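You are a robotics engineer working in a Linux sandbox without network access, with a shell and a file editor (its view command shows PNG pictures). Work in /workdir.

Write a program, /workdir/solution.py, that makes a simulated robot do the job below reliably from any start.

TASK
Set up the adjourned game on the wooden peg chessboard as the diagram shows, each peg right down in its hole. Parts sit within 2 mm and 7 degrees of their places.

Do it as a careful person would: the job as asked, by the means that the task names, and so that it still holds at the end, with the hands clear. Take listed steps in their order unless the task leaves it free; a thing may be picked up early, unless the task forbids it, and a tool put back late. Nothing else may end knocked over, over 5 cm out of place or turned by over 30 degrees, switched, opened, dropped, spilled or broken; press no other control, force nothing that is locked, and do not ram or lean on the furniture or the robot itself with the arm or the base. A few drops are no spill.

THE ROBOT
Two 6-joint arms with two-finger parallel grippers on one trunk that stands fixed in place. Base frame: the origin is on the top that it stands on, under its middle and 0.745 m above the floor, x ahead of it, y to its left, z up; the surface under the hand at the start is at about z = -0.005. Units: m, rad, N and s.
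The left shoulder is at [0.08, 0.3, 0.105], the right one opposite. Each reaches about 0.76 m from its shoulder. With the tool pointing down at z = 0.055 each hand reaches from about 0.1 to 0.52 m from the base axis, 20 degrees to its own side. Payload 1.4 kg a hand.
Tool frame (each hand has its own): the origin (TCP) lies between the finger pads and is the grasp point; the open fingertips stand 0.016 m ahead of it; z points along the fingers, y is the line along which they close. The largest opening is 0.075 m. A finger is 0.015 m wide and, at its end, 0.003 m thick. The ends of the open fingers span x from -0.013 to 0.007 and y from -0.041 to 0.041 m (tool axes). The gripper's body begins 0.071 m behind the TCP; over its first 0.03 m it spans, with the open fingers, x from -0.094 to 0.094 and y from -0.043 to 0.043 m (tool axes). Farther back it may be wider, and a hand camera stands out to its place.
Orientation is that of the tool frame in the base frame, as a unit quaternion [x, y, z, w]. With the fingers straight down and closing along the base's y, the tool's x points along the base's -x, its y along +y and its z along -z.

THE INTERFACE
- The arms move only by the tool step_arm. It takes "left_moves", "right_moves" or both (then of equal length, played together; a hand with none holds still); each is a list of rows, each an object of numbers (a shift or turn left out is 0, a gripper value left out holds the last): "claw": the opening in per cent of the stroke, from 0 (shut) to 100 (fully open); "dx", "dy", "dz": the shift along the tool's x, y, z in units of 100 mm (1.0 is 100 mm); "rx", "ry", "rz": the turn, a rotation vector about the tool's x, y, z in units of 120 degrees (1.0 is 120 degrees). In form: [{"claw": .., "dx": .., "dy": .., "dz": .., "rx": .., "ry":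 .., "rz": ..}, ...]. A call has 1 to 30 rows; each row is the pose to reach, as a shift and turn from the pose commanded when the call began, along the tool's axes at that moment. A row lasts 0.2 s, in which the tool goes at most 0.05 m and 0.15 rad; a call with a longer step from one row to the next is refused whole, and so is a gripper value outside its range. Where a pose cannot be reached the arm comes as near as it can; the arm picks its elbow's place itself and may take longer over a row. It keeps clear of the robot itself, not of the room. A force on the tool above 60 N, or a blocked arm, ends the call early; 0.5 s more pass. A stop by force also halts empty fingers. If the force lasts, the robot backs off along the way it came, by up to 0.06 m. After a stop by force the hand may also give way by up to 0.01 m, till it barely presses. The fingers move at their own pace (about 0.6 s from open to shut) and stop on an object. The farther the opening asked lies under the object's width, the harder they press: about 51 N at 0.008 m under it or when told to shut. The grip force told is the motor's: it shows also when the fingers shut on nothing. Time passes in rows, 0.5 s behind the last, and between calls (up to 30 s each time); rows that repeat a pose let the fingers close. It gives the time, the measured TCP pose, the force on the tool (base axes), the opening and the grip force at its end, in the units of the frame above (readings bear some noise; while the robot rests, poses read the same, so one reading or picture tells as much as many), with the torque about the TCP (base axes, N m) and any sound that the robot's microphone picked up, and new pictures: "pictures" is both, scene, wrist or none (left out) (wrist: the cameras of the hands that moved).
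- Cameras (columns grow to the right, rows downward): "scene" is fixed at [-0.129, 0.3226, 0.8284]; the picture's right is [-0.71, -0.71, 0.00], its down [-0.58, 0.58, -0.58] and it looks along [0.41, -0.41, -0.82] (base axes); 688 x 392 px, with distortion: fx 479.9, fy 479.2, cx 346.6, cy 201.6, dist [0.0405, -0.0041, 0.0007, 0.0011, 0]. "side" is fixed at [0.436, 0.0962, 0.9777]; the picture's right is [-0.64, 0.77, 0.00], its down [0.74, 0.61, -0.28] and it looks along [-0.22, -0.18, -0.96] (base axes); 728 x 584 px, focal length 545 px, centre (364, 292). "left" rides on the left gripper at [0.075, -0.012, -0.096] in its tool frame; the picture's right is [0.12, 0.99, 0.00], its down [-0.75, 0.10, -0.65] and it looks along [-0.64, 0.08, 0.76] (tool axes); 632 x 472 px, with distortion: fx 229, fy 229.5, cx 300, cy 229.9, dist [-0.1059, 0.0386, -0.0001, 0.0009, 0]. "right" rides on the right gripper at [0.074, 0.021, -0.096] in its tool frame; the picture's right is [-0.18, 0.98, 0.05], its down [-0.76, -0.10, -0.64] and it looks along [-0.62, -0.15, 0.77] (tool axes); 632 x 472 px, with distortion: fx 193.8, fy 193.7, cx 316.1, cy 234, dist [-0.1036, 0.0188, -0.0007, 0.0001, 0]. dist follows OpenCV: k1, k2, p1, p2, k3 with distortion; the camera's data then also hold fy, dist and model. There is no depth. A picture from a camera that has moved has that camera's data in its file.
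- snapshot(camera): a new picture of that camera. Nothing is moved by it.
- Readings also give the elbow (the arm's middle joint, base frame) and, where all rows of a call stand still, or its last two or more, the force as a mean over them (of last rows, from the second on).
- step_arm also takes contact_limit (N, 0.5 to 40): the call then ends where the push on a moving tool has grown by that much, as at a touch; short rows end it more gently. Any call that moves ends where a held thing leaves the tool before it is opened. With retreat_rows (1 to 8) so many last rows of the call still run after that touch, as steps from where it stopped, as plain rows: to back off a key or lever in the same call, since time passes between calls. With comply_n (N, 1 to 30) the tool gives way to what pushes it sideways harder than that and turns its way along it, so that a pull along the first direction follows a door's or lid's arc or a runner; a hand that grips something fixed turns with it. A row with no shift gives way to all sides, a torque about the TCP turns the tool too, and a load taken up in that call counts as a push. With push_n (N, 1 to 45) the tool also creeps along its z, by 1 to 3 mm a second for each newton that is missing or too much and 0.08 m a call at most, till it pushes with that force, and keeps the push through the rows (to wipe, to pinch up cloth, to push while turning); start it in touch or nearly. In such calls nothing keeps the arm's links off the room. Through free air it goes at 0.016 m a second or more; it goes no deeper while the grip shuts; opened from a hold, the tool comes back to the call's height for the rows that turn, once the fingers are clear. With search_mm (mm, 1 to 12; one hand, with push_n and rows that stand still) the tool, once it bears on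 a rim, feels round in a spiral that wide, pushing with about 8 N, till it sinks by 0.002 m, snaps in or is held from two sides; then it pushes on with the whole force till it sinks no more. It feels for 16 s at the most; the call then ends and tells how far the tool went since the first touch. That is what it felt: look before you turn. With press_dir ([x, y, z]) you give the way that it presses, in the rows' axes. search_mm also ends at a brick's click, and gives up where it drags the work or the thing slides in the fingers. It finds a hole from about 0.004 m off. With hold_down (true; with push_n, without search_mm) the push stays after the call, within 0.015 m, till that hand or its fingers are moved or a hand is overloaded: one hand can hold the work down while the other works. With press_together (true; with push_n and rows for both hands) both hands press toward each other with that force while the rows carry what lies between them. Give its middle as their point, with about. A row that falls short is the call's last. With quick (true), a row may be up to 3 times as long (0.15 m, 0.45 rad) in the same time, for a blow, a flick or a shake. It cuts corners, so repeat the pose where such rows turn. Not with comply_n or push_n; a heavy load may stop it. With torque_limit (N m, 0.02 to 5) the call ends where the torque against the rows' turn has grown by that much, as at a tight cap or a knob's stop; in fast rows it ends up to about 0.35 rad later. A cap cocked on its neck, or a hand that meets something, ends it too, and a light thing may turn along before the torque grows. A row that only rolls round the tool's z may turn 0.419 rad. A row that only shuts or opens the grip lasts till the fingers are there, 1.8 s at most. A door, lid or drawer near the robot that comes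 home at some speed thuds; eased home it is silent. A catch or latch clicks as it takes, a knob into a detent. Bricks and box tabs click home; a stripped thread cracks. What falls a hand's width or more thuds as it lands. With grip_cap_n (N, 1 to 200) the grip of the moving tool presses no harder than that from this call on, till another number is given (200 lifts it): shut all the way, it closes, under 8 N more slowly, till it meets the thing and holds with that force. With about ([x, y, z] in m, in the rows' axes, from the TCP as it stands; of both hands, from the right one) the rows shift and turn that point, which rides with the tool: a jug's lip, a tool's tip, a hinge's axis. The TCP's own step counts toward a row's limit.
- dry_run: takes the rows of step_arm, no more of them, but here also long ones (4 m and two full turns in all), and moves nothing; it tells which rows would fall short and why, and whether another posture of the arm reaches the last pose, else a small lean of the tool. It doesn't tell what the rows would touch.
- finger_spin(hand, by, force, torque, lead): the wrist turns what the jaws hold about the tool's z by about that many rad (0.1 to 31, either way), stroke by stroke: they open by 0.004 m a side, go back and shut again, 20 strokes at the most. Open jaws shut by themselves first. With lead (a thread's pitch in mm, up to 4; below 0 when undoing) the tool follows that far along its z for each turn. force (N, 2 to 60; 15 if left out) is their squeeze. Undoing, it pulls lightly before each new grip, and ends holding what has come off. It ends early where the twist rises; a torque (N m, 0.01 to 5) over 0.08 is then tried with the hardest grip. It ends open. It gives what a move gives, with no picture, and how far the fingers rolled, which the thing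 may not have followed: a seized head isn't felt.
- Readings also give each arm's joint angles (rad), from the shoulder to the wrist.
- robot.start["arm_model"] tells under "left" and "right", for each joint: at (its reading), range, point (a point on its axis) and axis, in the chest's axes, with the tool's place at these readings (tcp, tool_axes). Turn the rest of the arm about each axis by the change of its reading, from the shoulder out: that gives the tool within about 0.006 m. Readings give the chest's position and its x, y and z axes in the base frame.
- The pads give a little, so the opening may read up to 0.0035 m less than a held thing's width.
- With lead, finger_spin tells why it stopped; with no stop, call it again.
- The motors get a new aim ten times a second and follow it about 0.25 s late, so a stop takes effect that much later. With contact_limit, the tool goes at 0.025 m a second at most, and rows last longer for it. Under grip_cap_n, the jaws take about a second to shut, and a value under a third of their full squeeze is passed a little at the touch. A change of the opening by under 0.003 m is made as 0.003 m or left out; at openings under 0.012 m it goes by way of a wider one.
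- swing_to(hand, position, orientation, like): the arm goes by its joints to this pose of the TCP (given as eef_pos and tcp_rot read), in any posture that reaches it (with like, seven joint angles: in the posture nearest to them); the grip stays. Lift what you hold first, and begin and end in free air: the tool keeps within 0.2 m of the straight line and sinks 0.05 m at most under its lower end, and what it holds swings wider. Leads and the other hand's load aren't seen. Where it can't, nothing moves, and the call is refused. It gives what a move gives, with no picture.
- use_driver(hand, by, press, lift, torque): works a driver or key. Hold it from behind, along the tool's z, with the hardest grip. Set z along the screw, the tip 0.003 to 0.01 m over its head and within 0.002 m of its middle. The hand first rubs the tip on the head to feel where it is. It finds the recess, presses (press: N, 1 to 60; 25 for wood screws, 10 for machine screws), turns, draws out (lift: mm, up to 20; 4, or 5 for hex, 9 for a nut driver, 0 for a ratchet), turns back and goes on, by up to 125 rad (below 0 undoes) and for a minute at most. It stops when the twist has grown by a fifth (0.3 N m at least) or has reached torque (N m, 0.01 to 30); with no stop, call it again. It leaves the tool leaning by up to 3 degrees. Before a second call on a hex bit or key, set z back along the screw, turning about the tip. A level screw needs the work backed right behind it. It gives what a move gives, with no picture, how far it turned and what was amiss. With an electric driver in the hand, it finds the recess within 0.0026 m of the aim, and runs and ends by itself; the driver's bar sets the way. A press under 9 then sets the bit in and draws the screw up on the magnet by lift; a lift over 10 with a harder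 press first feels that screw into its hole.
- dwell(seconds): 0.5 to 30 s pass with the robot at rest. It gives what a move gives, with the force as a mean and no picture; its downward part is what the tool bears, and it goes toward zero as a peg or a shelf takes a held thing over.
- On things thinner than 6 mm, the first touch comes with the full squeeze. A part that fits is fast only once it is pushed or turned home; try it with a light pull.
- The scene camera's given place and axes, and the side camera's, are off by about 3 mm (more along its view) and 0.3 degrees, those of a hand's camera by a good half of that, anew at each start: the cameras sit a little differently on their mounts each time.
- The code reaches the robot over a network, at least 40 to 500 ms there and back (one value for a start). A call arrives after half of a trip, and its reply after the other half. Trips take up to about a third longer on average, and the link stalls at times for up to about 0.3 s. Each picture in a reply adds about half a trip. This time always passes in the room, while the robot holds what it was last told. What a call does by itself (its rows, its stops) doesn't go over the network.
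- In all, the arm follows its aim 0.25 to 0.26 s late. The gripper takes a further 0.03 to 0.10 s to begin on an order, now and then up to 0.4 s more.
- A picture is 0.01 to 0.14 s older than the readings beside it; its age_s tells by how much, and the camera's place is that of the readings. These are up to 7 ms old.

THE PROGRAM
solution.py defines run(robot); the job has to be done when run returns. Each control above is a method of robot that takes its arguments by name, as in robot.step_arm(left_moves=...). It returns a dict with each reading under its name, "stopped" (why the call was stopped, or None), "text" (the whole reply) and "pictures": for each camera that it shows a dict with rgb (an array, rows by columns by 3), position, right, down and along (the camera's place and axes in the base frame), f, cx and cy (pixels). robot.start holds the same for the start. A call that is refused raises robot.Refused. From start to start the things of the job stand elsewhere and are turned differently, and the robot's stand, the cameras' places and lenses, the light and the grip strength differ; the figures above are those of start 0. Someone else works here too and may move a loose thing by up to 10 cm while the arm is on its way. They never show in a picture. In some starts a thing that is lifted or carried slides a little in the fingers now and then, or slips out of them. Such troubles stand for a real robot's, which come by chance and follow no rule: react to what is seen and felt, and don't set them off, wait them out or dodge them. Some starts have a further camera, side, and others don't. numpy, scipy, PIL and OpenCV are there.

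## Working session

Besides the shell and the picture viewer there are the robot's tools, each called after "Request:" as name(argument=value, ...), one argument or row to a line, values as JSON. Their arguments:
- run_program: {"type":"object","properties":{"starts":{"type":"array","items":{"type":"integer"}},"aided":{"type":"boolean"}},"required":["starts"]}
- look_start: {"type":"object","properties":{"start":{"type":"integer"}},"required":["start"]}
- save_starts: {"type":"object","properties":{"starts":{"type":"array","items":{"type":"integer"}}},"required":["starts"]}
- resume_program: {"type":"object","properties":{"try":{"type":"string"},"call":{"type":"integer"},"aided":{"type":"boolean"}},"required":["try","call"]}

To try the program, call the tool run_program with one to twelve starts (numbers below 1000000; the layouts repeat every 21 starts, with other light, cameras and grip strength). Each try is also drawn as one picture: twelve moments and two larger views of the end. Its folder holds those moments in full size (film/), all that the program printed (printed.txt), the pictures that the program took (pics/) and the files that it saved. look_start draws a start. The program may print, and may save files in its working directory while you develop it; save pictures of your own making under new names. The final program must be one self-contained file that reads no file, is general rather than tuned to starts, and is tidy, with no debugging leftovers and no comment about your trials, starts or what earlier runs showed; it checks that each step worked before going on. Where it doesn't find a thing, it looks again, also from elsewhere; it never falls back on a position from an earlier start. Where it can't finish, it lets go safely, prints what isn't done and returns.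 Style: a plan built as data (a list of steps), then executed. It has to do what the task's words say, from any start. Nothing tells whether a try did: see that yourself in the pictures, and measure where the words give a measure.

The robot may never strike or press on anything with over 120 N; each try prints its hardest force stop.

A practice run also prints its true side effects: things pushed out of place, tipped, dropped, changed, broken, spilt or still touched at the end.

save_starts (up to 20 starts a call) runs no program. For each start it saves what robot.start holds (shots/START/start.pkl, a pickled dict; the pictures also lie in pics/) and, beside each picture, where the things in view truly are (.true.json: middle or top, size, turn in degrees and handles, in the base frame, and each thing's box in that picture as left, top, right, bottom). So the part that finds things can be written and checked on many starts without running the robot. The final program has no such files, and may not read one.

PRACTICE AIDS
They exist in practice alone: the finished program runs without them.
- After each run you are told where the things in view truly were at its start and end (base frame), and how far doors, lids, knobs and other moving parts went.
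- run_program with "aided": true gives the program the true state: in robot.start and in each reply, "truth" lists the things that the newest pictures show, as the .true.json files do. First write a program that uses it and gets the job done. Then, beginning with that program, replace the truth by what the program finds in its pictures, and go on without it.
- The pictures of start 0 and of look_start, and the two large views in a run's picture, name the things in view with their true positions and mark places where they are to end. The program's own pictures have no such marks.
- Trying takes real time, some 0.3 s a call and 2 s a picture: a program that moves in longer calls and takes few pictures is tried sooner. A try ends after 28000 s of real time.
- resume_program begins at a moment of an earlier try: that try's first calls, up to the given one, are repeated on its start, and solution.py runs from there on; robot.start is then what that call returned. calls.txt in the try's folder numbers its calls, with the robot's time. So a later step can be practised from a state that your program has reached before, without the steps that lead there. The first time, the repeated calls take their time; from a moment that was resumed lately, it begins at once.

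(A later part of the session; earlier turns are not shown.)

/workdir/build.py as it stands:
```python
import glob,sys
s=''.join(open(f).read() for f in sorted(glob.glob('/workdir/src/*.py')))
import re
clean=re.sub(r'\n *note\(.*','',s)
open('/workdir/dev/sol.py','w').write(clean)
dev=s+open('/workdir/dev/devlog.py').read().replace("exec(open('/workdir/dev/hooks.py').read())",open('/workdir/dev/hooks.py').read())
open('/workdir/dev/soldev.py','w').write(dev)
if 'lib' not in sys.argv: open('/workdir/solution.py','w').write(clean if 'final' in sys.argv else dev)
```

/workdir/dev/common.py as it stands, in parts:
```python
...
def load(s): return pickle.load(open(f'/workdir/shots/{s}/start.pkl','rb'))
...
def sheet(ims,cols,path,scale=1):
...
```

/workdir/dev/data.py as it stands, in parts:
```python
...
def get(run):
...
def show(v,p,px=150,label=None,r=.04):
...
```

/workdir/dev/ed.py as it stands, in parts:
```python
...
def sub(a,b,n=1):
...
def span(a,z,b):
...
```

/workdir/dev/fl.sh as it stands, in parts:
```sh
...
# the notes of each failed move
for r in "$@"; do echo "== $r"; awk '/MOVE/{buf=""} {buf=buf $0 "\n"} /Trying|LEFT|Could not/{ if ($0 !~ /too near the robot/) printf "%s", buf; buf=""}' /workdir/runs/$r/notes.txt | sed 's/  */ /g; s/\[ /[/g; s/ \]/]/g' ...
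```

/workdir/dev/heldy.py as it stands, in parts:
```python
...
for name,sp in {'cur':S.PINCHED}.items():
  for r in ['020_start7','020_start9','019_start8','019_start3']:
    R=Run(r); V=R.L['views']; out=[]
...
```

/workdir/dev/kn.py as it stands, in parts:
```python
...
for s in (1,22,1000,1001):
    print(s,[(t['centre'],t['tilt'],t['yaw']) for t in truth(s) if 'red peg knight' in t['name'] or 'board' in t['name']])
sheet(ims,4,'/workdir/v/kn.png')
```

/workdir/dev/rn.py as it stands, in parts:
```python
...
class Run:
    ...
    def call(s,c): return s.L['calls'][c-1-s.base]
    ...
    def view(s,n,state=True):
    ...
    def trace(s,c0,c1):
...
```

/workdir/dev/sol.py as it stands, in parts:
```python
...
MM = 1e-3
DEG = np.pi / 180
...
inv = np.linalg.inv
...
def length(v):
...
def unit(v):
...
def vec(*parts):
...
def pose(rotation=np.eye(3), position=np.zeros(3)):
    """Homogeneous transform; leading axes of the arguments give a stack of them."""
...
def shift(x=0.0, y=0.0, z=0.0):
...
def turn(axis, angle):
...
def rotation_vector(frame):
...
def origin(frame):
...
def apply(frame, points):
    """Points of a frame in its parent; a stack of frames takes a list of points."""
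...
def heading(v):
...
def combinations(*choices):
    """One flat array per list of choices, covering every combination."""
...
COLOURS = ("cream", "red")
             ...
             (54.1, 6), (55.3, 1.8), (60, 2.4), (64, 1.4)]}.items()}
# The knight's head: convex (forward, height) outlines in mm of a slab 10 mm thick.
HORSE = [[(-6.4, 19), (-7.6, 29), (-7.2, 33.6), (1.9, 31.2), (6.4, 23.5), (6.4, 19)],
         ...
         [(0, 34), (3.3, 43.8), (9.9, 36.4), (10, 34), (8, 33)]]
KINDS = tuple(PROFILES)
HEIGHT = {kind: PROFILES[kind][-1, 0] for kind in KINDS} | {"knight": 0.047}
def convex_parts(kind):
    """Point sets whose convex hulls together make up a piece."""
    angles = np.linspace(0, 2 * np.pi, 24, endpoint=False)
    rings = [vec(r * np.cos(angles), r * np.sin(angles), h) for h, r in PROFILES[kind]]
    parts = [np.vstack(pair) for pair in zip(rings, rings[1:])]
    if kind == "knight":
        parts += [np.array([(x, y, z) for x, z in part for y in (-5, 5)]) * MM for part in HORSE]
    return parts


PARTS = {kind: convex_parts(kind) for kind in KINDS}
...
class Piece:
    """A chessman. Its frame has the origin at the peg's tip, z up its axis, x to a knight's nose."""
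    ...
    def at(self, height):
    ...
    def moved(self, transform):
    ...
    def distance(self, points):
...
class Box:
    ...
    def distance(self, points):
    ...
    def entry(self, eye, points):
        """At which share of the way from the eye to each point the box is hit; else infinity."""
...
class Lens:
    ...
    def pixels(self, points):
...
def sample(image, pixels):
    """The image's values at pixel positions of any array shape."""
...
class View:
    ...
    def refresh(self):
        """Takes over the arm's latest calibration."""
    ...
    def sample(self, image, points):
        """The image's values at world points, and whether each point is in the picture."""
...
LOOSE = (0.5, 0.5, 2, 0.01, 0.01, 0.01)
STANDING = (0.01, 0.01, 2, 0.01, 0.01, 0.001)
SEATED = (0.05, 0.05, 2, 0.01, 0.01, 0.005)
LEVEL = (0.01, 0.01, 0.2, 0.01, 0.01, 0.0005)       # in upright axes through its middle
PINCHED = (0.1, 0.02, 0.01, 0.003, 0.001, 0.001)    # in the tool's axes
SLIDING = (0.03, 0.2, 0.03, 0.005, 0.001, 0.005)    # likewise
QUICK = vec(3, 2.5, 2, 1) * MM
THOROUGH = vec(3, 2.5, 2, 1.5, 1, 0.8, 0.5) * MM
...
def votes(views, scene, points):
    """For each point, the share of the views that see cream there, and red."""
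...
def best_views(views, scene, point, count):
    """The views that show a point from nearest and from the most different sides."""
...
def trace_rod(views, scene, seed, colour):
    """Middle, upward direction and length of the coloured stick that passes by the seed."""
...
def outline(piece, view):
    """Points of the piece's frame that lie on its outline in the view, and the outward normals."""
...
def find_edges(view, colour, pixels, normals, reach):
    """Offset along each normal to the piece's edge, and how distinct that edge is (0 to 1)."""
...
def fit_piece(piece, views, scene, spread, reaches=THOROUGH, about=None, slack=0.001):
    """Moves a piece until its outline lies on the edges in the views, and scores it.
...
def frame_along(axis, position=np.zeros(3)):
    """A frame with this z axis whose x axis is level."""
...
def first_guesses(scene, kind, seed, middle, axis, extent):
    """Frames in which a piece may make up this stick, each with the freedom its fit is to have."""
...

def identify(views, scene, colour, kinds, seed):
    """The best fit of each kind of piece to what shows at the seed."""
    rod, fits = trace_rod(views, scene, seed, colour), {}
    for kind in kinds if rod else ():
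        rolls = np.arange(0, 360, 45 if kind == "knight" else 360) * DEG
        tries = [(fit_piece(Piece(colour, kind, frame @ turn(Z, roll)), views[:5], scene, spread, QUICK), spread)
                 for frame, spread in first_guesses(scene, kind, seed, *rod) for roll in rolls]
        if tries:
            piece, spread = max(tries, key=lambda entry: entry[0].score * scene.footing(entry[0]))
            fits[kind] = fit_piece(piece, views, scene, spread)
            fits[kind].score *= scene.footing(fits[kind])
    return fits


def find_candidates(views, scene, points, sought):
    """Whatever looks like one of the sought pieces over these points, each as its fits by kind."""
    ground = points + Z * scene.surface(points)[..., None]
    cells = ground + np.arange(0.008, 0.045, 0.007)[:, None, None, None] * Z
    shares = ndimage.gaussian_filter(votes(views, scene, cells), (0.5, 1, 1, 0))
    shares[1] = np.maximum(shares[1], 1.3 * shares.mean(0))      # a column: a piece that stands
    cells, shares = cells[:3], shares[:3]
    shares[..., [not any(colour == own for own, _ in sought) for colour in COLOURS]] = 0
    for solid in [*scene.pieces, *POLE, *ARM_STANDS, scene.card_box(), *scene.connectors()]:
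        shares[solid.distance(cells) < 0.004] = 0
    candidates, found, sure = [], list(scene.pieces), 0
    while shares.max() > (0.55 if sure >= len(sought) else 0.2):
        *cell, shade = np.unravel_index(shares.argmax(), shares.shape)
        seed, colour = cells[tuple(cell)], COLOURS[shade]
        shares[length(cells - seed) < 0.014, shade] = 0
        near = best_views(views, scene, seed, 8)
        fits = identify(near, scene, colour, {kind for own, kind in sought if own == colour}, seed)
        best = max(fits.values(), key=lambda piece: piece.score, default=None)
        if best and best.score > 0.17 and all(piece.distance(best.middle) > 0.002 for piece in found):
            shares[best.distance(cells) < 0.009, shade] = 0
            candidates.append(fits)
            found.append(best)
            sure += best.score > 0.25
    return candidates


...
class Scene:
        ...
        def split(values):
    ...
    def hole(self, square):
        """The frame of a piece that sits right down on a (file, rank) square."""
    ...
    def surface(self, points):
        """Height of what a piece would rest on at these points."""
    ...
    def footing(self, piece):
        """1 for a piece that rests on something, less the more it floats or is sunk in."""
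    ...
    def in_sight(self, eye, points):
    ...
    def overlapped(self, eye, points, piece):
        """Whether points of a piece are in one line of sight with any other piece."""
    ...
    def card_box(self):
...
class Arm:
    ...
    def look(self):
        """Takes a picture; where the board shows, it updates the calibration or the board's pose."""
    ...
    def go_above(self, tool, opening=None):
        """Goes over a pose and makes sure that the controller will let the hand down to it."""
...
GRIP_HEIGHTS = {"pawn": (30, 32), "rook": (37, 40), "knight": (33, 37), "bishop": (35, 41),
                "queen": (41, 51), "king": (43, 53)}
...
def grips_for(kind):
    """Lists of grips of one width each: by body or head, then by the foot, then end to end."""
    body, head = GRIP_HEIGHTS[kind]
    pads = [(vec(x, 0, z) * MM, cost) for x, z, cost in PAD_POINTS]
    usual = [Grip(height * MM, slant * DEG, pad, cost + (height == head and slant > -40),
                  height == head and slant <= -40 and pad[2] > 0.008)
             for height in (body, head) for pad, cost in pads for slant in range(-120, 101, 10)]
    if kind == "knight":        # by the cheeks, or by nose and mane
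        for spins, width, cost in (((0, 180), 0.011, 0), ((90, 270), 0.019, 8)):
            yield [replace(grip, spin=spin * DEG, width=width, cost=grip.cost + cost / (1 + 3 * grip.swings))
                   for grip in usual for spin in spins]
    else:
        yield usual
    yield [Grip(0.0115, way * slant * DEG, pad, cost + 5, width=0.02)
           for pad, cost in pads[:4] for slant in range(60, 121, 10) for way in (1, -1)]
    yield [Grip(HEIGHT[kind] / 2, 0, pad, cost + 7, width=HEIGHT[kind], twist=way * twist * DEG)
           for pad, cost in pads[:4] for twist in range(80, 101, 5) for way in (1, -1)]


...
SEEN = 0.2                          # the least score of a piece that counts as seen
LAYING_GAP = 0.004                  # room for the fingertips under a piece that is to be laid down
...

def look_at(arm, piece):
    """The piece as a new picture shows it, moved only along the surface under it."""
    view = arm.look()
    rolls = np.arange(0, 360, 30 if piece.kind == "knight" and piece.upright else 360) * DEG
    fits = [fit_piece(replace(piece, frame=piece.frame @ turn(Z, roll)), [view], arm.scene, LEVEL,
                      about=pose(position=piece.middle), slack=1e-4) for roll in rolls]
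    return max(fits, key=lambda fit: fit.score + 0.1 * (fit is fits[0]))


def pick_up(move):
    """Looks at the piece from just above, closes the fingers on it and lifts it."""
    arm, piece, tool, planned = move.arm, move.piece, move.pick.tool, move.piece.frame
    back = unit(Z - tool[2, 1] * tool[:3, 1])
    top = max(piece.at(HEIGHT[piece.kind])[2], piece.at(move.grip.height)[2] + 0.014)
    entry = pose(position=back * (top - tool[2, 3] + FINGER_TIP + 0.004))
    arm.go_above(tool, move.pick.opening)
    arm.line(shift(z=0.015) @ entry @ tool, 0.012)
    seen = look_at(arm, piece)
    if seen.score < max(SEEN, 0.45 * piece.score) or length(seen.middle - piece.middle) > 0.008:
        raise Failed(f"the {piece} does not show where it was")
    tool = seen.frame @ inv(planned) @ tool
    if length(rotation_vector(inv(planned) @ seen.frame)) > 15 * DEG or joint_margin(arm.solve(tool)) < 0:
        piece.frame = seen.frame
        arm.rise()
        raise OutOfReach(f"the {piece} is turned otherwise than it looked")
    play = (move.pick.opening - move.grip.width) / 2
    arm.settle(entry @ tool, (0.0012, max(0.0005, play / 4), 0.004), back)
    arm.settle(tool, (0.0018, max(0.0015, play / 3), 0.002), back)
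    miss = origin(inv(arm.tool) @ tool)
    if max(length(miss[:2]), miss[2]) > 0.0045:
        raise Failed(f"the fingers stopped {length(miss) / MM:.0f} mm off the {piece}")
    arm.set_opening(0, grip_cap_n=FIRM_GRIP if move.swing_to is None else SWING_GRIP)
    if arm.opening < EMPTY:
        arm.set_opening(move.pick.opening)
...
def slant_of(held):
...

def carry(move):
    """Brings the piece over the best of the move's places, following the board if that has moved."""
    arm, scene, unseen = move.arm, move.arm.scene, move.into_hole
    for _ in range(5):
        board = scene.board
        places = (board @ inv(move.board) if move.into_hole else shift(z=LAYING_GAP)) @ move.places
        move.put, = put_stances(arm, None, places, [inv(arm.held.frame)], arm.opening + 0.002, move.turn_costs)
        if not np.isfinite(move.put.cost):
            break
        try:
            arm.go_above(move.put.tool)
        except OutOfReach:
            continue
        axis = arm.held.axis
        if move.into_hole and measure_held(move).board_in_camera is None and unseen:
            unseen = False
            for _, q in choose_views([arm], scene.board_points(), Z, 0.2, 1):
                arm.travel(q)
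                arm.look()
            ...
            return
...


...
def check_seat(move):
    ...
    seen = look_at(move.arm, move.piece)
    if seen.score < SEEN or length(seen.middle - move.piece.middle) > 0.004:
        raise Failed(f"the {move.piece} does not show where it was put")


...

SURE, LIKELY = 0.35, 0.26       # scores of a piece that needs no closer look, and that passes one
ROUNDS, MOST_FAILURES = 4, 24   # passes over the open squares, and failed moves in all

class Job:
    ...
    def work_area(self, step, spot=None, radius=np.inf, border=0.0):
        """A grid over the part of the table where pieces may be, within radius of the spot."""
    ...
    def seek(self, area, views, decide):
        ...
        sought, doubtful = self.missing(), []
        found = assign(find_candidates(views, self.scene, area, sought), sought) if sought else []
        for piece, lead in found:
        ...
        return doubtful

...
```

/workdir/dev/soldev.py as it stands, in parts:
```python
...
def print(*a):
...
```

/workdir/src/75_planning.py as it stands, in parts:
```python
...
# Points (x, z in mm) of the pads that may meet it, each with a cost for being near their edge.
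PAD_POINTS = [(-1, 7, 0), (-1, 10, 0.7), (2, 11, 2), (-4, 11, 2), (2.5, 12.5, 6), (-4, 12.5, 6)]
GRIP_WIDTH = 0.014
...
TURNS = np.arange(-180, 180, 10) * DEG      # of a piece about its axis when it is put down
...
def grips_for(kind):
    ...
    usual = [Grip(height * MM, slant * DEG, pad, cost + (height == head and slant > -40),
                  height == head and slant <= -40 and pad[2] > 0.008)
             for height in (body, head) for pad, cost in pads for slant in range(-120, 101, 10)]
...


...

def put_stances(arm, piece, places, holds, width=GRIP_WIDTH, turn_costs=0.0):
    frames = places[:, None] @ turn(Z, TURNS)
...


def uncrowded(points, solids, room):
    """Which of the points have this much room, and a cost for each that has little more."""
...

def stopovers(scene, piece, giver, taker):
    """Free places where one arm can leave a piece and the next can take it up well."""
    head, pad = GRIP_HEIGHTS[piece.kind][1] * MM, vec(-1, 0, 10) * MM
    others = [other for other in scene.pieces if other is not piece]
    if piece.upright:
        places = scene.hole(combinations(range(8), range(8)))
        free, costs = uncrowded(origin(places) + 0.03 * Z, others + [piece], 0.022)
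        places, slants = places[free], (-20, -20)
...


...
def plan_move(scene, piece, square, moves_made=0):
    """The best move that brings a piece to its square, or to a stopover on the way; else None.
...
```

```bash
cd /workdir/dev && cat >> rn.py <<'E'
def true_piece(R,v,name,near=None):
    "centre (world), record"
    b=None
    for c in range(v.call,0,-1):
        r=R.call(c)[2]
        if isinstance(r,dict) and r.get('truth'):
            b=next((t for t in r['truth'] if 'chessboard' in t['name']),None)
            if b: break
    B=R.sc.board; k=np.round((heading(B[:3,0])-b['yaw']*DEG)/(np.pi/2)); W=B@turn(Z,-k*np.pi/2)@inv(shift(*b['centre'][:2],b['centre'][2]+.011)@turn(Z,b['yaw']*DEG))
    T=[(apply(W,t['centre']),dict(t,wyaw=t['yaw']*DEG+heading(W[:3,0]))) for t in v.truth or [] if t['name'].startswith(name)]
    return T if near is None else min(T,key=lambda t:length(t[0]-near),default=None)
E
cat > b.py <<'E'
from rn import *
ims=[]
for r,ns in (('021_start19',range(38,47)),('021_start18',range(50,56))):
    R=Run(r); V=[R.view(n) for n in ns]; sc=R.sc
    c,t=[x for v in V for x in true_piece(R,v,'cream peg pawn') if x[1]['tilt']>45][0]; print(c/MM,t['yaw'],t['tilt'])
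    near=best_views(V,sc,c,8); print('views',[v.n for v in near],'votes',votes(V,sc,c[None]))
    rod=trace_rod(near,sc,c,'cream'); print('rod',rod and (rod[0]/MM,rod[1]*10,rod[2]/MM))
    f=identify(near,sc,'cream',{'pawn'},c); print({k:(round(p.score,2),p.middle/MM) for k,p in f.items()})
    F=[fit_piece(Piece('cream','pawn',frame_along(ax,c-ax*.0195)),near,sc,LOOSE) for s in (1,-1) for ax in [vec(np.cos(t['wyaw']+s*np.pi/2),np.sin(t['wyaw']+s*np.pi/2),-.15)]]
    p=max(F,key=lambda p:p.score); print('from truth',[round(x.score,2) for x in F],sc.footing(p))
    for v in near[:3]:
        ims.append(show(v,p,220,f'v{v.n}',r=.04))
        px=v.lens.pixels(apply(inv(v.pose),c))/2; k=v.lens.focal[0]*.04/length(origin(v.pose)-c)/2
        ims.append(cv2.resize((cv2.getRectSubPix(v.marks,(int(2*k),)*2,tuple(px))*[255,255,60]).astype(np.uint8),(220,220),interpolation=0))
sheet(ims,6,'/workdir/v/dbg.png')
E
python b.py
```

```text
[431.  192.3   8. ] 50.0 99
views [40, 43, 41, 39, 44, 38, 42] votes [[0.4 0. ]]
rod (array([415.8, 187.1,  41.8]), array([-2.4, -2.4,  9.4]), np.float64(85.22240699432864))
{'pawn': (np.float64(0.2), array([422.8, 194.7,  19.2]))}
from truth [np.float64(0.15), np.float64(0.52)] 0.9998672702266134
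[ 146.2 -121.1    8. ] -93.0 99
views [51, 52, 55, 53, 50] votes [[0. 0.]]
rod (array([ 128.2, -101.9,   42.2]), array([-2.3,  5.1,  8.3]), np.float64(95.65201113365423))
{'pawn': (np.float64(0.11), array([ 136.9, -117.5,   10.8]))}
from truth [np.float64(0.39), np.float64(0.09)] 0.9996807900499104
```

View /workdir/v/dbg.png

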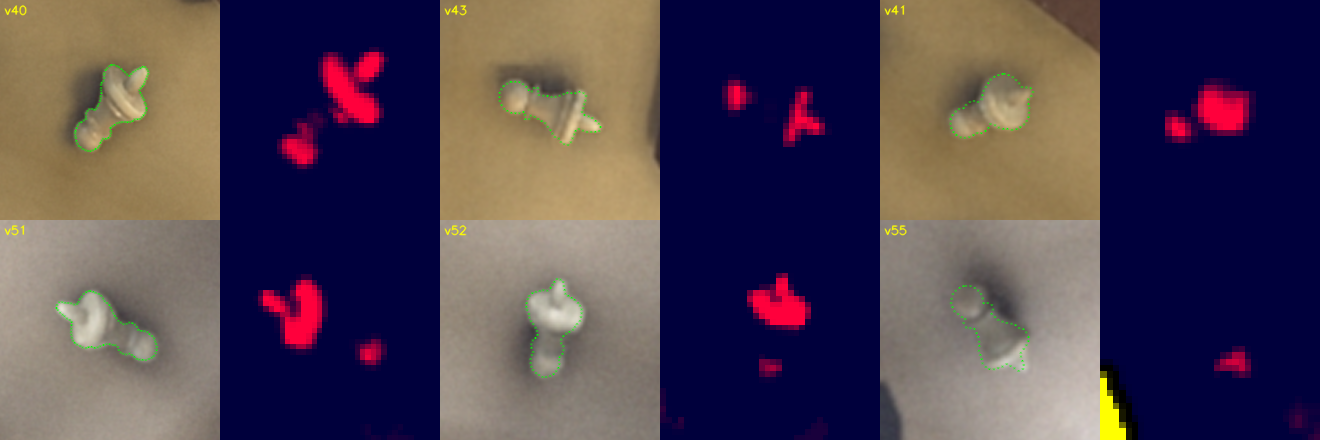

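```bash
cd /workdir/dev && cat > c.py <<'E'
from rn import *
ims=[]
for r,n,col in (('021_start15',92,'red'),('021_start15',88,'red'),('021_start13',68,'cream'),('021_start16',75,'red'),('019_start8',74,'red')):
    R=Run(r); v=R.view(n); sc=R.sc
    (c,t),=true_piece(R,v,col+' peg knight'); p=next(p for p in sc.pieces if str(p)==col+' knight')
    y0=t['wyaw']; print(r,n,'prior yaw err %.0f'%(((heading(p.frame[:3,0])-y0)/DEG+180)%360-180))
    F=[fit_piece(replace(p,frame=pose(position=origin(p.frame))@turn(Z,y0+a*DEG)),[v],sc,LEVEL,about=pose(position=p.middle),slack=1e-4) for a in range(0,360,30)]
    print(' '.join('%.0f:%.2f'%(((heading(f.frame[:3,0])-y0)/DEG+180)%360-180,f.score) for f in F))
    ims+=[show(v,F[0],250,f'v{n} true',r=.025),show(v,max(F[2:-1],key=lambda f:f.score),250,f'v{n} wrong',r=.025)]
sheet(ims[::2]+ims[1::2],5,'/workdir/v/dbg.png')
E
python c.py
```

```text
021_start15 92 prior yaw err 0
-3:0.39 8:0.34 64:0.31 91:0.26 114:0.28 163:0.49 174:0.60 -166:0.29 -122:0.34 -100:0.32 -59:0.33 -21:0.44
021_start15 88 prior yaw err 2
-3:0.59 3:0.43 61:0.31 90:0.29 114:0.35 169:0.55 174:0.59 177:0.48 -116:0.35 -90:0.34 -59:0.39 -9:0.61
021_start13 68 prior yaw err 3
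8:0.48 17:0.45 60:0.31 92:0.33 121:0.32 154:0.28 -171:0.44 -165:0.42 -120:0.30 -90:0.30 -67:0.27 -13:0.31
021_start16 75 prior yaw err 47
7:0.46 33:0.50 52:0.42 95:0.44 130:0.34 151:0.42 178:0.33 -154:0.31 -117:0.38 -106:0.35 -63:0.36 -14:0.44
019_start8 74 prior yaw err -99
6:0.39 24:0.45 47:0.38 94:0.40 105:0.34 147:0.24 -177:0.34 -157:0.33 -136:0.32 -79:0.39 -55:0.22 -19:0.32
```

View /workdir/v/dbg.png

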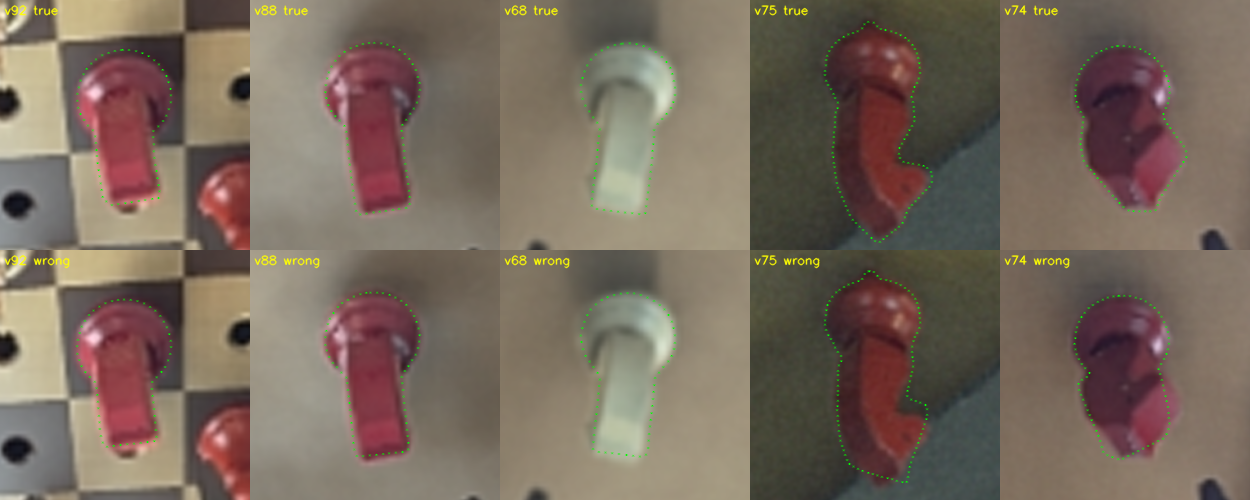

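```bash
cd /workdir/dev && cat > kn1.py <<'E'
"collects (run, views, knight truth) groups for standing knights"
from rn import *
import glob,os
G=[]
for r in sorted(glob.glob('/workdir/runs/019_*')+glob.glob('/workdir/runs/021_*')):
    r=os.path.basename(r); R=Run(r); V=R.L['views']; g={}
    for n,m in enumerate(V):
        tr=R.call(m['call'])[2].get('truth') or []
        class v: call=m['call']; truth=tr
        try: T=[x for c in COLOURS for x in true_piece(R,v,c+' peg knight')]
        except TypeError: continue
        for c,t in T:
            if t['tilt']>1 or (m['held'] and m['held'][1]=='knight') or length(origin(m['pose'])-c)>.33: continue
            g.setdefault((t['name'].split()[0],round(t['centre'][0],2),round(t['centre'][1],2),round(t['yaw']/3)),[c,t['wyaw'],[]])[2].append(n)
    G+=[(r,k[0],*x) for k,x in g.items() if len(x[2])>=4]
pickle.dump(G,open('kn.pkl','wb')); print(len(G),sum(len(g[4]) for g in G))
OBS=[]; R=None
for r,col,c,yaw,ns in G:
    if R is None or not R.dir.endswith(r): R=Run(r)
    V=[R.view(n,False) for n in ns[:24]]; sc=R.sc; sc.pieces=[Piece(*p) for p in R.L['views'][max(ns[min(len(ns),24)-1],40)]['pieces']]
    for v in V: v.arm.terms=R.L['terms'][v.arm.hand]; v.refresh()
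    V=best_views(V,sc,c,8)
    if len(V)<4: continue
    p=Piece(col,'knight',shift(*c[:2],c[2]-.0235)@turn(Z,yaw)); sc.pieces=[o for o in sc.pieces if str(o)!=str(p)]
    for _ in range(2): p=fit_piece(p,V,sc,(1e-4,1e-4,1e-4,.01,.01,.003))
    for v in V:
        q=fit_piece(p,[v],sc,(1e-4,1e-4,1e-4,.002,.002,1e-5),about=pose(frame_along(unit(p.middle-origin(v.pose)))[:3,:3],p.middle),slack=1e-5)
        pts,nr=outline(q,v); loc=inv(v.pose)@q.frame; px=v.lens.pixels(apply(loc,pts)); scale=v.lens.focal[0]/length(origin(loc))
        e,s=find_edges(v,col,px,nr,np.hypot(.001*scale,.8)); sight=origin(v.pose),apply(q.frame,pts)
        ok=(sample(v.free,px+nr)>0)&sc.in_sight(*sight)&~sc.overlapped(*sight,q)&(s>.6)
        if q.score>.35 and ok.sum()>25: OBS.append((col,loc,v.lens.rays((px+e[:,None]*nr)[ok]),scale))
pickle.dump(OBS,open('knobs.pkl','wb')); print(len(OBS))
E
time python kn1.py
cat > kn2.py <<'E'
from rn import *
from scipy.spatial import ConvexHull
OBS=pickle.load(open('knobs.pkl','rb'))
P0=np.array([(-6.4,19),(-7.6,29),(-7.3,32.5),(-6.9,36),(-3.9,42.7),(2,47),(3.3,43.8),(9.9,36.4),(10,34),(8,33),(2.0,33.8),(1.9,31.2),(6.4,23.5),(6.4,19)],float)
IDX=[[0,1,2,11,12,13],[1,2,3,4,5,6,11],[10,6,7,8,9]]
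def sd(h,pts):
    h=cv2.convexHull(h.astype(np.float32),returnPoints=False)[:,0],h; h=h[1][h[0]]; e=np.roll(h,-1,0)-h; n=unit(e[:,::-1]*[1,-1])
    return ((pts[:,None]-h)*n).sum(-1).max(1)
D=[]
for col,loc,rays,scale in OBS:
    F=frame_along(unit(apply(loc,.025*Z))); l=inv(F)@loc; d=length(apply(loc,.025*Z))/MM; r=rays@F[:3,:3]; pts=r[:,:2]/r[:,2:]*d
    D.append([col=='red',l,d,pts,scale*MM])
def proj(l,d,P): c=apply(l,P); return c[:,:2]/c[:,2:]*d
def res1(x,o,off,foot=None):
    red,l,d,pts,scale=o; P=x[:28].reshape(-1,2); pts=pts+off
    if foot is None: foot=np.min([sd(proj(l,d,p),pts) for p in PARTS['knight'][:-3]],0)
    return np.minimum(foot,np.min([sd(proj(l,d,np.array([(a,y,b) for a,b in P[i] for y in(-x[28],x[28])])*MM),pts) for i in IDX],0))-x[29+red]/scale,foot
x=np.append(P0.ravel(),[5,0,0]); x0=x.copy(); offs=[np.zeros(2)]*len(D)
for it in range(5):
    offs=[least_squares(lambda f:res1(x,o,f)[0],f+1e-3,loss='cauchy',f_scale=.5,max_nfev=4).x for o,f in zip(D,offs)]
    feet=[res1(x,o,f)[1] for o,f in zip(D,offs)]
    fun=lambda x:np.concatenate([res1(x,o,f,ft)[0] for o,f,ft in zip(D,offs,feet)]+[(x-x0)*.3]*8)
    r0=fun(x); x=least_squares(fun,x,loss='cauchy',f_scale=.5,max_nfev=6).x
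    print(it,'med %.3f > %.3f'%(np.median(abs(r0)),np.median(abs(fun(x)))),np.round(x[28:],2).tolist())
print([tuple(p) for p in x[:28].reshape(-1,2).round(1).tolist()])
E
time python kn2.py
```

```text
57 2733
304
0 med 0.314 > 0.224 [4.6, 0.01, -0.14]
1 med 0.209 > 0.208 [4.56, 0.01, -0.14]
2 med 0.181 > 0.175 [4.48, 0.03, -0.14]
3 med 0.169 > 0.165 [4.45, 0.04, -0.12]
4 med 0.163 > 0.160 [4.44, 0.05, -0.11]
[(-6.1, 19.0), (-7.5, 29.1), (-7.0, 32.5), (-6.9, 36.5), (-3.8, 42.0), (2.3, 46.4), (3.1, 43.5), (9.9, 35.4), (9.7, 34.2), (7.3, 33.0), (2.7, 33.5), (1.6, 30.8), (5.9, 23.0), (6.0, 18.4)]
real	1m15.928s
user	1m43.866s
sys	0m1.013s

real	0m48.468s
user	0m51.600s
sys	0m0.161s
```

```bash
cd /workdir/dev && grep -n "HORSE" ../src/*.py | cut -c1-150; python - <<'E'
from ed import *
span("# The knight's head: convex","KINDS = tuple","""# The knight's head: convex (forward, height) outlines in mm of a slab 9 mm thick.
HORSE = [[(-6.1, 19), (-7.5, 29.1), (-7.2, 32.5), (1.6, 30.8), (5.9, 23), (6, 19)],
         [(-7.5, 29.1), (-6.9, 36.5), (-3.8, 42), (2.3, 46.4), (3.1, 43.5), (1.6, 30.8)],
         [(0, 33.8), (3.1, 43.5), (9.9, 35.4), (9.7, 34.2), (7.3, 33)]]
""")
sub("for y in (-5, 5)]) * MM for part in HORSE","for y in (-4.5, 4.5)]) * MM for part in HORSE")
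sub("((0, 180), 0.011, 0)","((0, 180), 0.01, 0)")
span('''def look_at(arm, piece):''','''def pick_up''','''def look_at(arm, piece):
    """The piece as a new picture shows it, moved only along the surface under it."""
    return fit_piece(piece, [arm.look()], arm.scene, LEVEL, about=pose(position=piece.middle), slack=1e-4)


''')
E
python ../build.py lib; cat > kn3.py <<'E'
from rn import *
G=pickle.load(open('kn.pkl','rb')); R=None
for r,col,c,yaw,ns in G:
    if ns[0]>20: continue
    if R is None or not R.dir.endswith(r):
        R=Run(r); n0=int(next(l for l in open(R.dir+'/notes.txt') if 'found' in l).split()[1][1:]); A=[R.view(n,False) for n in range(n0+1)]
        for v in A: v.arm.terms=next(m for m in R.L['views'][n0::-1] if m['hand']==v.arm.hand)['terms']; v.refresh()
    sc=R.sc; sc.pieces=[]
    V=best_views(A,sc,c,8)
    p=identify(V,sc,col,{'knight'},c-.01*Z).get('knight')
    if not p: print(r,col,'none'); continue
    err=lambda f:((heading(f.frame[:3,0])-yaw)/DEG+180)%360-180
    F=[fit_piece(replace(p,frame=p.frame@turn(Z,a*DEG)),V,sc,STANDING) for a in range(0,360,45)]
    b=max(F,key=lambda f:f.score); w=max([f.score for f in F if abs(err(f))>25],default=0)
    print(r[4:],col,'first %.0f %.2f'%(err(p),p.score),'| again %.0f %.2f wrong %.2f'%(err(b),b.score,w))
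E
time python kn3.py
```

```text
../src/20_shapes.py:29:HORSE = [[(-6.4, 19), (-7.6, 29), (-7.2, 33.6), (1.9, 31.2), (6.4, 23.5), (6.4, 19)],
../src/20_shapes.py:42:        parts += [np.array([(x, y, z) for x, z in part for y in (-5, 5)]) * MM for part in HORSE]
start1 cream first -1 0.42 | again 1 0.42 wrong 0.32
start17 cream first 1 0.65 | again 1 0.65 wrong 0.50
start17 red first 2 0.60 | again 1 0.61 wrong 0.40
start3 cream first 1 0.63 | again 1 0.63 wrong 0.43
start3 red first 0 0.61 | again 1 0.62 wrong 0.48
start5 red first -3 0.63 | again -3 0.63 wrong 0.48
start5 cream first -2 0.59 | again -2 0.59 wrong 0.40
start6 cream first 2 0.59 | again 2 0.59 wrong 0.43
start6 red first 1 0.62 | again 2 0.62 wrong 0.47
start7 cream first 2 0.40 | again 1 0.41 wrong 0.30
start7 red first 0 0.60 | again 0 0.60 wrong 0.45
start8 cream first -2 0.46 | again -2 0.46 wrong 0.29
start8 red first -9 0.56 | again -9 0.56 wrong 0.47
start9 cream first 1 0.54 | again 1 0.54 wrong 0.40
start9 red first -0 0.50 | again -0 0.50 wrong 0.36
start10 cream first -2 0.44 | again -2 0.44 wrong 0.31
start10 red first 2 0.69 | again 2 0.69 wrong 0.54
start12 cream first 1 0.60 | again 1 0.60 wrong 0.44
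start12 red first -1 0.58 | again -1 0.58 wrong 0.43
start13 cream first 1 0.68 | again 1 0.68 wrong 0.48
start13 red first 1 0.59 | again 1 0.59 wrong 0.47
start15 cream first 5 0.69 | again 6 0.69 wrong 0.52
start15 red first 1 0.69 | again 1 0.70 wrong 0.52
start16 cream first -1 0.63 | again -1 0.62 wrong 0.43
start16 red first 1 0.44 | again 5 0.44 wrong 0.39
start18 red first -4 0.48 | again -3 0.48 wrong 0.43
start18 cream first -2 0.50 | again -2 0.50 wrong 0.38
start19 cream first -2 0.65 | again -2 0.65 wrong 0.48
start19 red first 6 0.54 | again 7 0.53 wrong 0.45
start4 cream first -1 0.65 | again -1 0.65 wrong 0.49
start4 red first 0 0.46 | again 1 0.46 wrong 0.32
real	0m56.258s
user	1m13.126s
sys	0m0.582s
```

```bash
cd /workdir/dev; cat > sw.py <<'E'
from rn import *
import glob,os
for r in sorted(glob.glob('/workdir/runs/02[01]_*')):
    V=pickle.load(open(r+'/log.pkl','rb'))['views']; out=[]
    for n,m in enumerate(V):
        if m['tag']=='measure_slant' and 'fit' in m and 'fit' in V[n-1]:
            a,b=[Piece(*x['fit']).moved(inv(x['holder'][0])) for x in (V[n-1],m)]; h=GRIP_HEIGHTS[a.kind][1]*MM
            out.append('%s%s (%.0f,%.0f)>(%.0f,%.0f) %.0f>%.0f'%(V[n-1]['hand'][0].upper(),a.kind[:2],*a.at(h)[::2]/MM,*b.at(h)[::2]/MM,slant_of(a)/DEG,slant_of(b)/DEG))
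    print(r[-7:],' | '.join(out))
E
python sw.py; python -c "
from rn import *
R=Run('021_start12'); R.trace(955,959); m=R.L['views'][130]; a=Piece(*m['fit']).moved(inv(m['holder'][0])); print(a.at(.053)/MM)
R=Run('020_start9');  m=R.L['views'][53]; a=Piece(*m['fit']).moved(inv(m['holder'][0])); print(a.at(.051)/MM)
"; cat why.py | head -30
```

```text
_start7 Lqu (-2,9)>(-3,10) -101>-8 | Rqu (-0,12)>(0,12) -120>-14 | Lki (-1,7)>(-3,9) -91>-20 | Rki (-1,10)>(-1,10) -101>-15
_start9 Rqu (-0,9)>(-4,11) -120>-14 | Lqu (-2,9)>(-2,8) -100>-16 | Lki (-1,8)>(-1,9) -91>-1 | Rki (-5,12)>(-4,12) -100>-4
start10 Lro (-2,9)>(-3,13) -110>-2 | Rqu (0,7)>(1,9) -101>-5 | Rqu (-1,10)>(-1,9) -70>-14 | Lki (-1,10)>(3,11) -90>-12 | Rki (1,9)>(1,10) -120>-2 | Rki (-3,9)>(-1,8) -91>-0
start12 Lqu (-1,9)>(2,12) -120>-1 | Rqu (-1,8)>(-1,8) -80>-12 | Lqu (-0,9)>(1,6) -89>-13 | Lki (-1,9)>(1,10) -101>2 | Rki (-0,9)>(2,8) -101>-12
start13 Lqu (-2,7)>(-1,11) -100>-1 | Rqu (-2,9)>(-1,7) -99>-13 | Rki (-3,9)>(0,7) -89>1
start15 Lpa (-2,7)>(-7,6) -100>-37 | Rpa (-7,6)>(-5,7) -37>7 | Lqu (-0,9)>(-2,11) -100>-3 | Rqu (-1,9)>(-0,8) -90>-19 | Lki (-1,10)>(1,9) -101>-11 | Rki (2,10)>(2,9) -100>-14
start16 Lqu (-2,10)>(-3,12) -90>-4 | Rqu (-3,9)>(-1,9) -120>-11 | Lki (-2,8)>(-1,9) -91>-11 | Rki (-2,9)>(-0,8) -100>0
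start18 Lqu (-1,9)>(-1,9) -100>-14 | Rqu (-4,11)>(-6,8) -56>-19 | Lki (0,8)>(1,9) -101>-11 | Lki (-2,9)>(-2,11) -100>-16 | Rki (-1,8)>(2,6) -90>-1
start19 Lqu (-2,8)>(-2,9) -91>-8 | Lqu (0,8)>(1,5) -82>-5
_start4 Lqu (-0,8)>(1,10) -111>-15 | Rqu (1,12)>(4,13) -119>-2 | Rki (-2,7)>(-4,9) -101>-8 | Rki (-3,10)>(-1,10) -100>-3
955 step_ r 5 p [220  25 201] q [126 -19 189  72 -11  93] lag [-6  9  7 -6 15  6] F [0 0 1] w0 
956 step_ r 8 p [207  13 190] q [128 -26 199  68 -10  92] lag [  0 -10  11 -10   7  -3] F [0 2 0] w0 
957 step_ r 8 p [212  -5 174] q [124 -32 209  64  -9  94] lag [ -3 -11  10  -8   6   4] F [1 1 1] w0 
958 step_ r 6 p [216 -18 168] q [121 -37 215  62  -8  96] lag [ -8  -9  12 -10  14   7] F [0 0 0] w0 
959 step_ r 7 p [223 -26 163] q [117 -39 218  61  -4 100] lag [0 0 0 0 0 0] F [-1  2  0] w0 stopped in row 5 (left hand): the held t
[ 2.5 -0.2 12.4]
[-4.1 -1.1 10.9]
from data import *
import sys
def why(sc,p,arm):
    print(p,p.middle/MM,np.round(p.axis*100))
    for grips in grips_for(p.kind):
        fr=frame_along(p.axis,origin(p.frame))@turn(Z,np.arange(0,360,6)*DEG) if not(p.kind=='knight' and grips[0].width<.02) else p.frame@turn(Z,vec(0,-8,8)*DEG)
        T=(fr@np.array([g.tool for g in grips])[:,None]).reshape(-1,4,4); q=arm.solve(T)
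        m=np.minimum(joint_margin(q),joint_margin(arm.solve(shift(z=.025)@T))+.02); ok=(m>.04)&(T[:,2,2]<-.7)&(abs(T[:,2,1])<.45)
        print(' width',grips[0].width,'usable',ok.sum(),'best',min(s.cost for s in pick_stances(arm,p,grips)))
        if not ok.any(): continue
        names=['pole','pole2','Lplate','Lrod','Rplate','Rrod']+['conn']*len(sc.connectors())+['right','left','sill','card','farL','farR']+['blk%d'%i for i in range(len(sc.blocks()))]+['table']+[str(o) for o in sc.pieces if o is not p]
        sol=sc.surroundings([o.middle for o in sc.pieces])+sc.blocks()+[Box(shift(),(4,4,1))]+[o for o in sc.pieces if o is not p]
        qq=arm.solve(shift(z=.006)@T[ok]); G=np.array([arm.gaps(qq,grips[0].width+.002,None,[s]) for s in sol]+[arm.gaps(qq,grips[0].width+.002,None,[])]); names.append('upper')
        for k in np.argsort(-G.min(0))[:2]: print('   ',np.round(T[ok][k,:3,2]*100),np.round(T[ok][k,:3,0]*100),[(names[i],round(float(G[i,k]/MM),1)) for i in np.argsort(G[:,k]-1e-9*np.arange(len(G)))[:3]])
if __name__=='__main__':
  for run,n in (('014_start1','red knight'),('015_start17','red king')):
    sc,V=getp(run); why(sc,[p for p in sc.pieces if str(p)==n][0],sc.arms[1])
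```

```bash
cd /workdir/dev && cat > e4.py <<'E'
from ed import *
sub('LEVEL = (0.01, 0.01, 0.2, 0.01, 0.01, 0.0005) ','LEVEL = (0.01, 0.01, 0.02, 0.01, 0.01, 0.0005)')
span('''    if length(rotation_vector(inv(planned) @ seen.frame))''','''    play = (move.pick''','')
sub('if seen.score < SEEN or length(seen.middle - move.piece.middle) > 0.004:','if length(seen.middle - move.piece.middle) > min(0.004, 0.03 * seen.score - 0.002):')
sub('PAD_POINTS = [(-1, 7, 0), (-1, 10, 0.7), (2, 11, 2), (-4, 11, 2), (2.5, 12.5, 6), (-4, 12.5, 6)]',
    'PAD_POINTS = [(-1, 7, 0), (-2.5, 9.5, 0.7), (2, 11, 2), (-4.5, 11, 2), (2.5, 12.5, 6), (-4, 12.5, 6)]')
sub('height == head and slant <= -40 and pad[2] > 0.008)','height == head and slant <= -40 and pad[0] < -0.002)')
sub('vec(-1, 0, 10) * MM','vec(-2.5, 0, 9.5) * MM')
# free holes
sub('''def stopovers(scene, piece, giver, taker):''','''def free_holes(scene, pieces):
    """Holes of the board where a piece can stand, and how crowded each is."""
    places = scene.hole(combinations(range(8), range(8)))
    free, crowding = uncrowded(origin(places) + 0.03 * Z, pieces, 0.022)
    return places[free], crowding


def stopovers(scene, piece, giver, taker):''')
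span('''        places = scene.hole(combinations(range(8), range(8)))
        free, costs''','''    else:
        spots''','''        (places, costs), slants = free_holes(scene, others + [piece]), (-20, -20)
''')
span('def carry(move):','''        try:
            arm.go_above(move.put.tool)''','''def carry(move):
    """Brings the piece over the best of the move's places, following the board if that has moved.

    Where the piece is held so that its own hole is out of reach, another one serves as a stopover.
    """
    arm, scene, unseen = move.arm, move.arm.scene, move.into_hole
    for _ in range(6):
        board = scene.board
        places = (board @ inv(move.board) if move.into_hole else shift(z=LAYING_GAP)) @ move.places
        move.put, = put_stances(arm, None, places, [inv(arm.held.frame)], arm.opening + 0.002, move.place_costs)
        if not np.isfinite(move.put.cost):
            if move.into_hole:
                move.places, crowding = free_holes(scene, scene.pieces)
                move.board, move.place_costs = board, np.repeat(crowding, len(TURNS))
            continue
''')
s=open('/workdir/src/75_planning.py').read().replace('turn_costs','place_costs'); open('/workdir/src/75_planning.py','w').write(s)
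# detection
span('def identify(views','def find_candidates','''def lying_guesses(scene, seed):
    """Likewise for a piece of which only the foot stands out, at the seed."""
    foot = shift(*seed[:2], scene.surface(seed) + 0.0095)
    return [(foot @ turn(Z, way * DEG) @ turn(X, 96 * DEG) @ shift(z=-0.012), LOOSE) for way in range(0, 360, 24)]


def identify(views, scene, colour, kinds, seed, thorough):
    """The best fit of each kind of piece to what shows at the seed."""
    def fit(piece, spread, views, reaches):
        piece = fit_piece(piece, views, scene, spread, reaches)
        return replace(piece, score=piece.score * scene.footing(piece))

    def try_out(kind, guesses, roll_step, first_views):
        rolls = np.arange(0, 360, roll_step if kind == "knight" else 360) * DEG
        tries = [(fit(Piece(colour, kind, frame @ turn(Z, roll)), spread, first_views, QUICK), spread)
                 for frame, spread in guesses for roll in rolls]
        for piece, spread in sorted(tries, key=lambda entry: -entry[0].score)[:1 + len(tries) // 8][:3]:
            piece = fit(piece, spread, views, THOROUGH)
            fits[kind] = max(fits.get(kind, piece), piece, key=lambda piece: piece.score)

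    rod, fits = trace_rod(views, scene, seed, colour), {}
    for kind in kinds if rod else ():
        try_out(kind, first_guesses(scene, kind, seed, *rod), 45, views[:5])
    if thorough and views and all(piece.score < SURE for piece in fits.values()):
        for kind in kinds:
            try_out(kind, lying_guesses(scene, seed), 180, views[:3])
    return fits


''')
sub('def find_candidates(views, scene, points, sought):','def find_candidates(views, scene, points, sought, thorough):')
sub('''    while shares.max() > (0.55 if sure >= len(sought) else 0.2):
''','''    for _ in range(30 + 3 * len(sought)):
        if shares.max() < (0.55 if sure >= len(sought) else 0.2):
            break
''')
sub('if own == colour}, seed)','if own == colour}, seed, thorough)')
sub('sure += best.score > 0.25','sure += best.score > 0.3')
sub('''SURE, LIKELY = 0.35, 0.26       # scores of a piece that needs no closer look, and that passes one
''','')
sub('''QUICK = vec(''','''SURE, LIKELY = 0.35, 0.26       # scores of a piece that needs no closer look, and that passes one
QUICK = vec(''')
sub('find_candidates(views, self.scene, area, sought)','find_candidates(views, self.scene, area, sought, len(sought) < 4)')
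E
python e4.py; python ../build.py lib; cat > b.py <<'E'
from rn import *
J=Job.__new__(Job)
for r,ns,spot in (('021_start19',range(38,44),(.46,.27,0)),('021_start19',range(47,65),None),('021_start18',range(50,56),(.14,-.12,0)),('021_start18',range(56,73),None),('021_start18',range(202,222),None)):
    R=Run(r); V=[R.view(n) for n in ns]; sc=J.scene=R.sc
    c,t=[x for v in V for x in true_piece(R,v,'cream peg pawn') if x[1]['tilt']>45][0]
    for v in V: v.marks
    t=time.time(); C=find_candidates(V,sc,J.work_area(.003,spot and np.array(spot),.16 if spot else np.inf),[('cream','pawn')],True)
    print(r,ns,'%.0fs'%(time.time()-t),[(round(float(f['pawn'].score),2),int(length(f['pawn'].middle-c)/MM)) for f in C])
R=Run('021_start16'); v=R.view(170); sc=R.sc
for a in sc.arms: a.held=None; a.q=a.aim=a.rest
p=next(p for p in sc.pieces if str(p)=='red knight'); print('card',origin(sc.card)/MM,sc.card_box().distance(p.middle))
for d in (0,.04):
    sc.seen_free=[p.middle+d*X]; m=plan_move(sc,p,(5,5)); print(d,m and (m.cost,m.grip,m.swing_to))
E
python b.py
```

```text
021_start19 range(38, 44) 12s [(0.25, 187), (0.19, 208), (0.53, 1), (0.2, 202), (0.18, 223)]
021_start19 range(47, 65) 17s [(0.18, 185), (0.43, 1)]
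021_start18 range(50, 56) 1s [(0.39, 0)]
021_start18 range(56, 73) 31s [(0.17, 576), (0.29, 1), (0.17, 130)]
021_start18 range(202, 222) 6s [(0.17, 573), (0.35, 1)]
card [564.4  87.1 140. ] 0.028036802204727262
0 None
0.04 None
```

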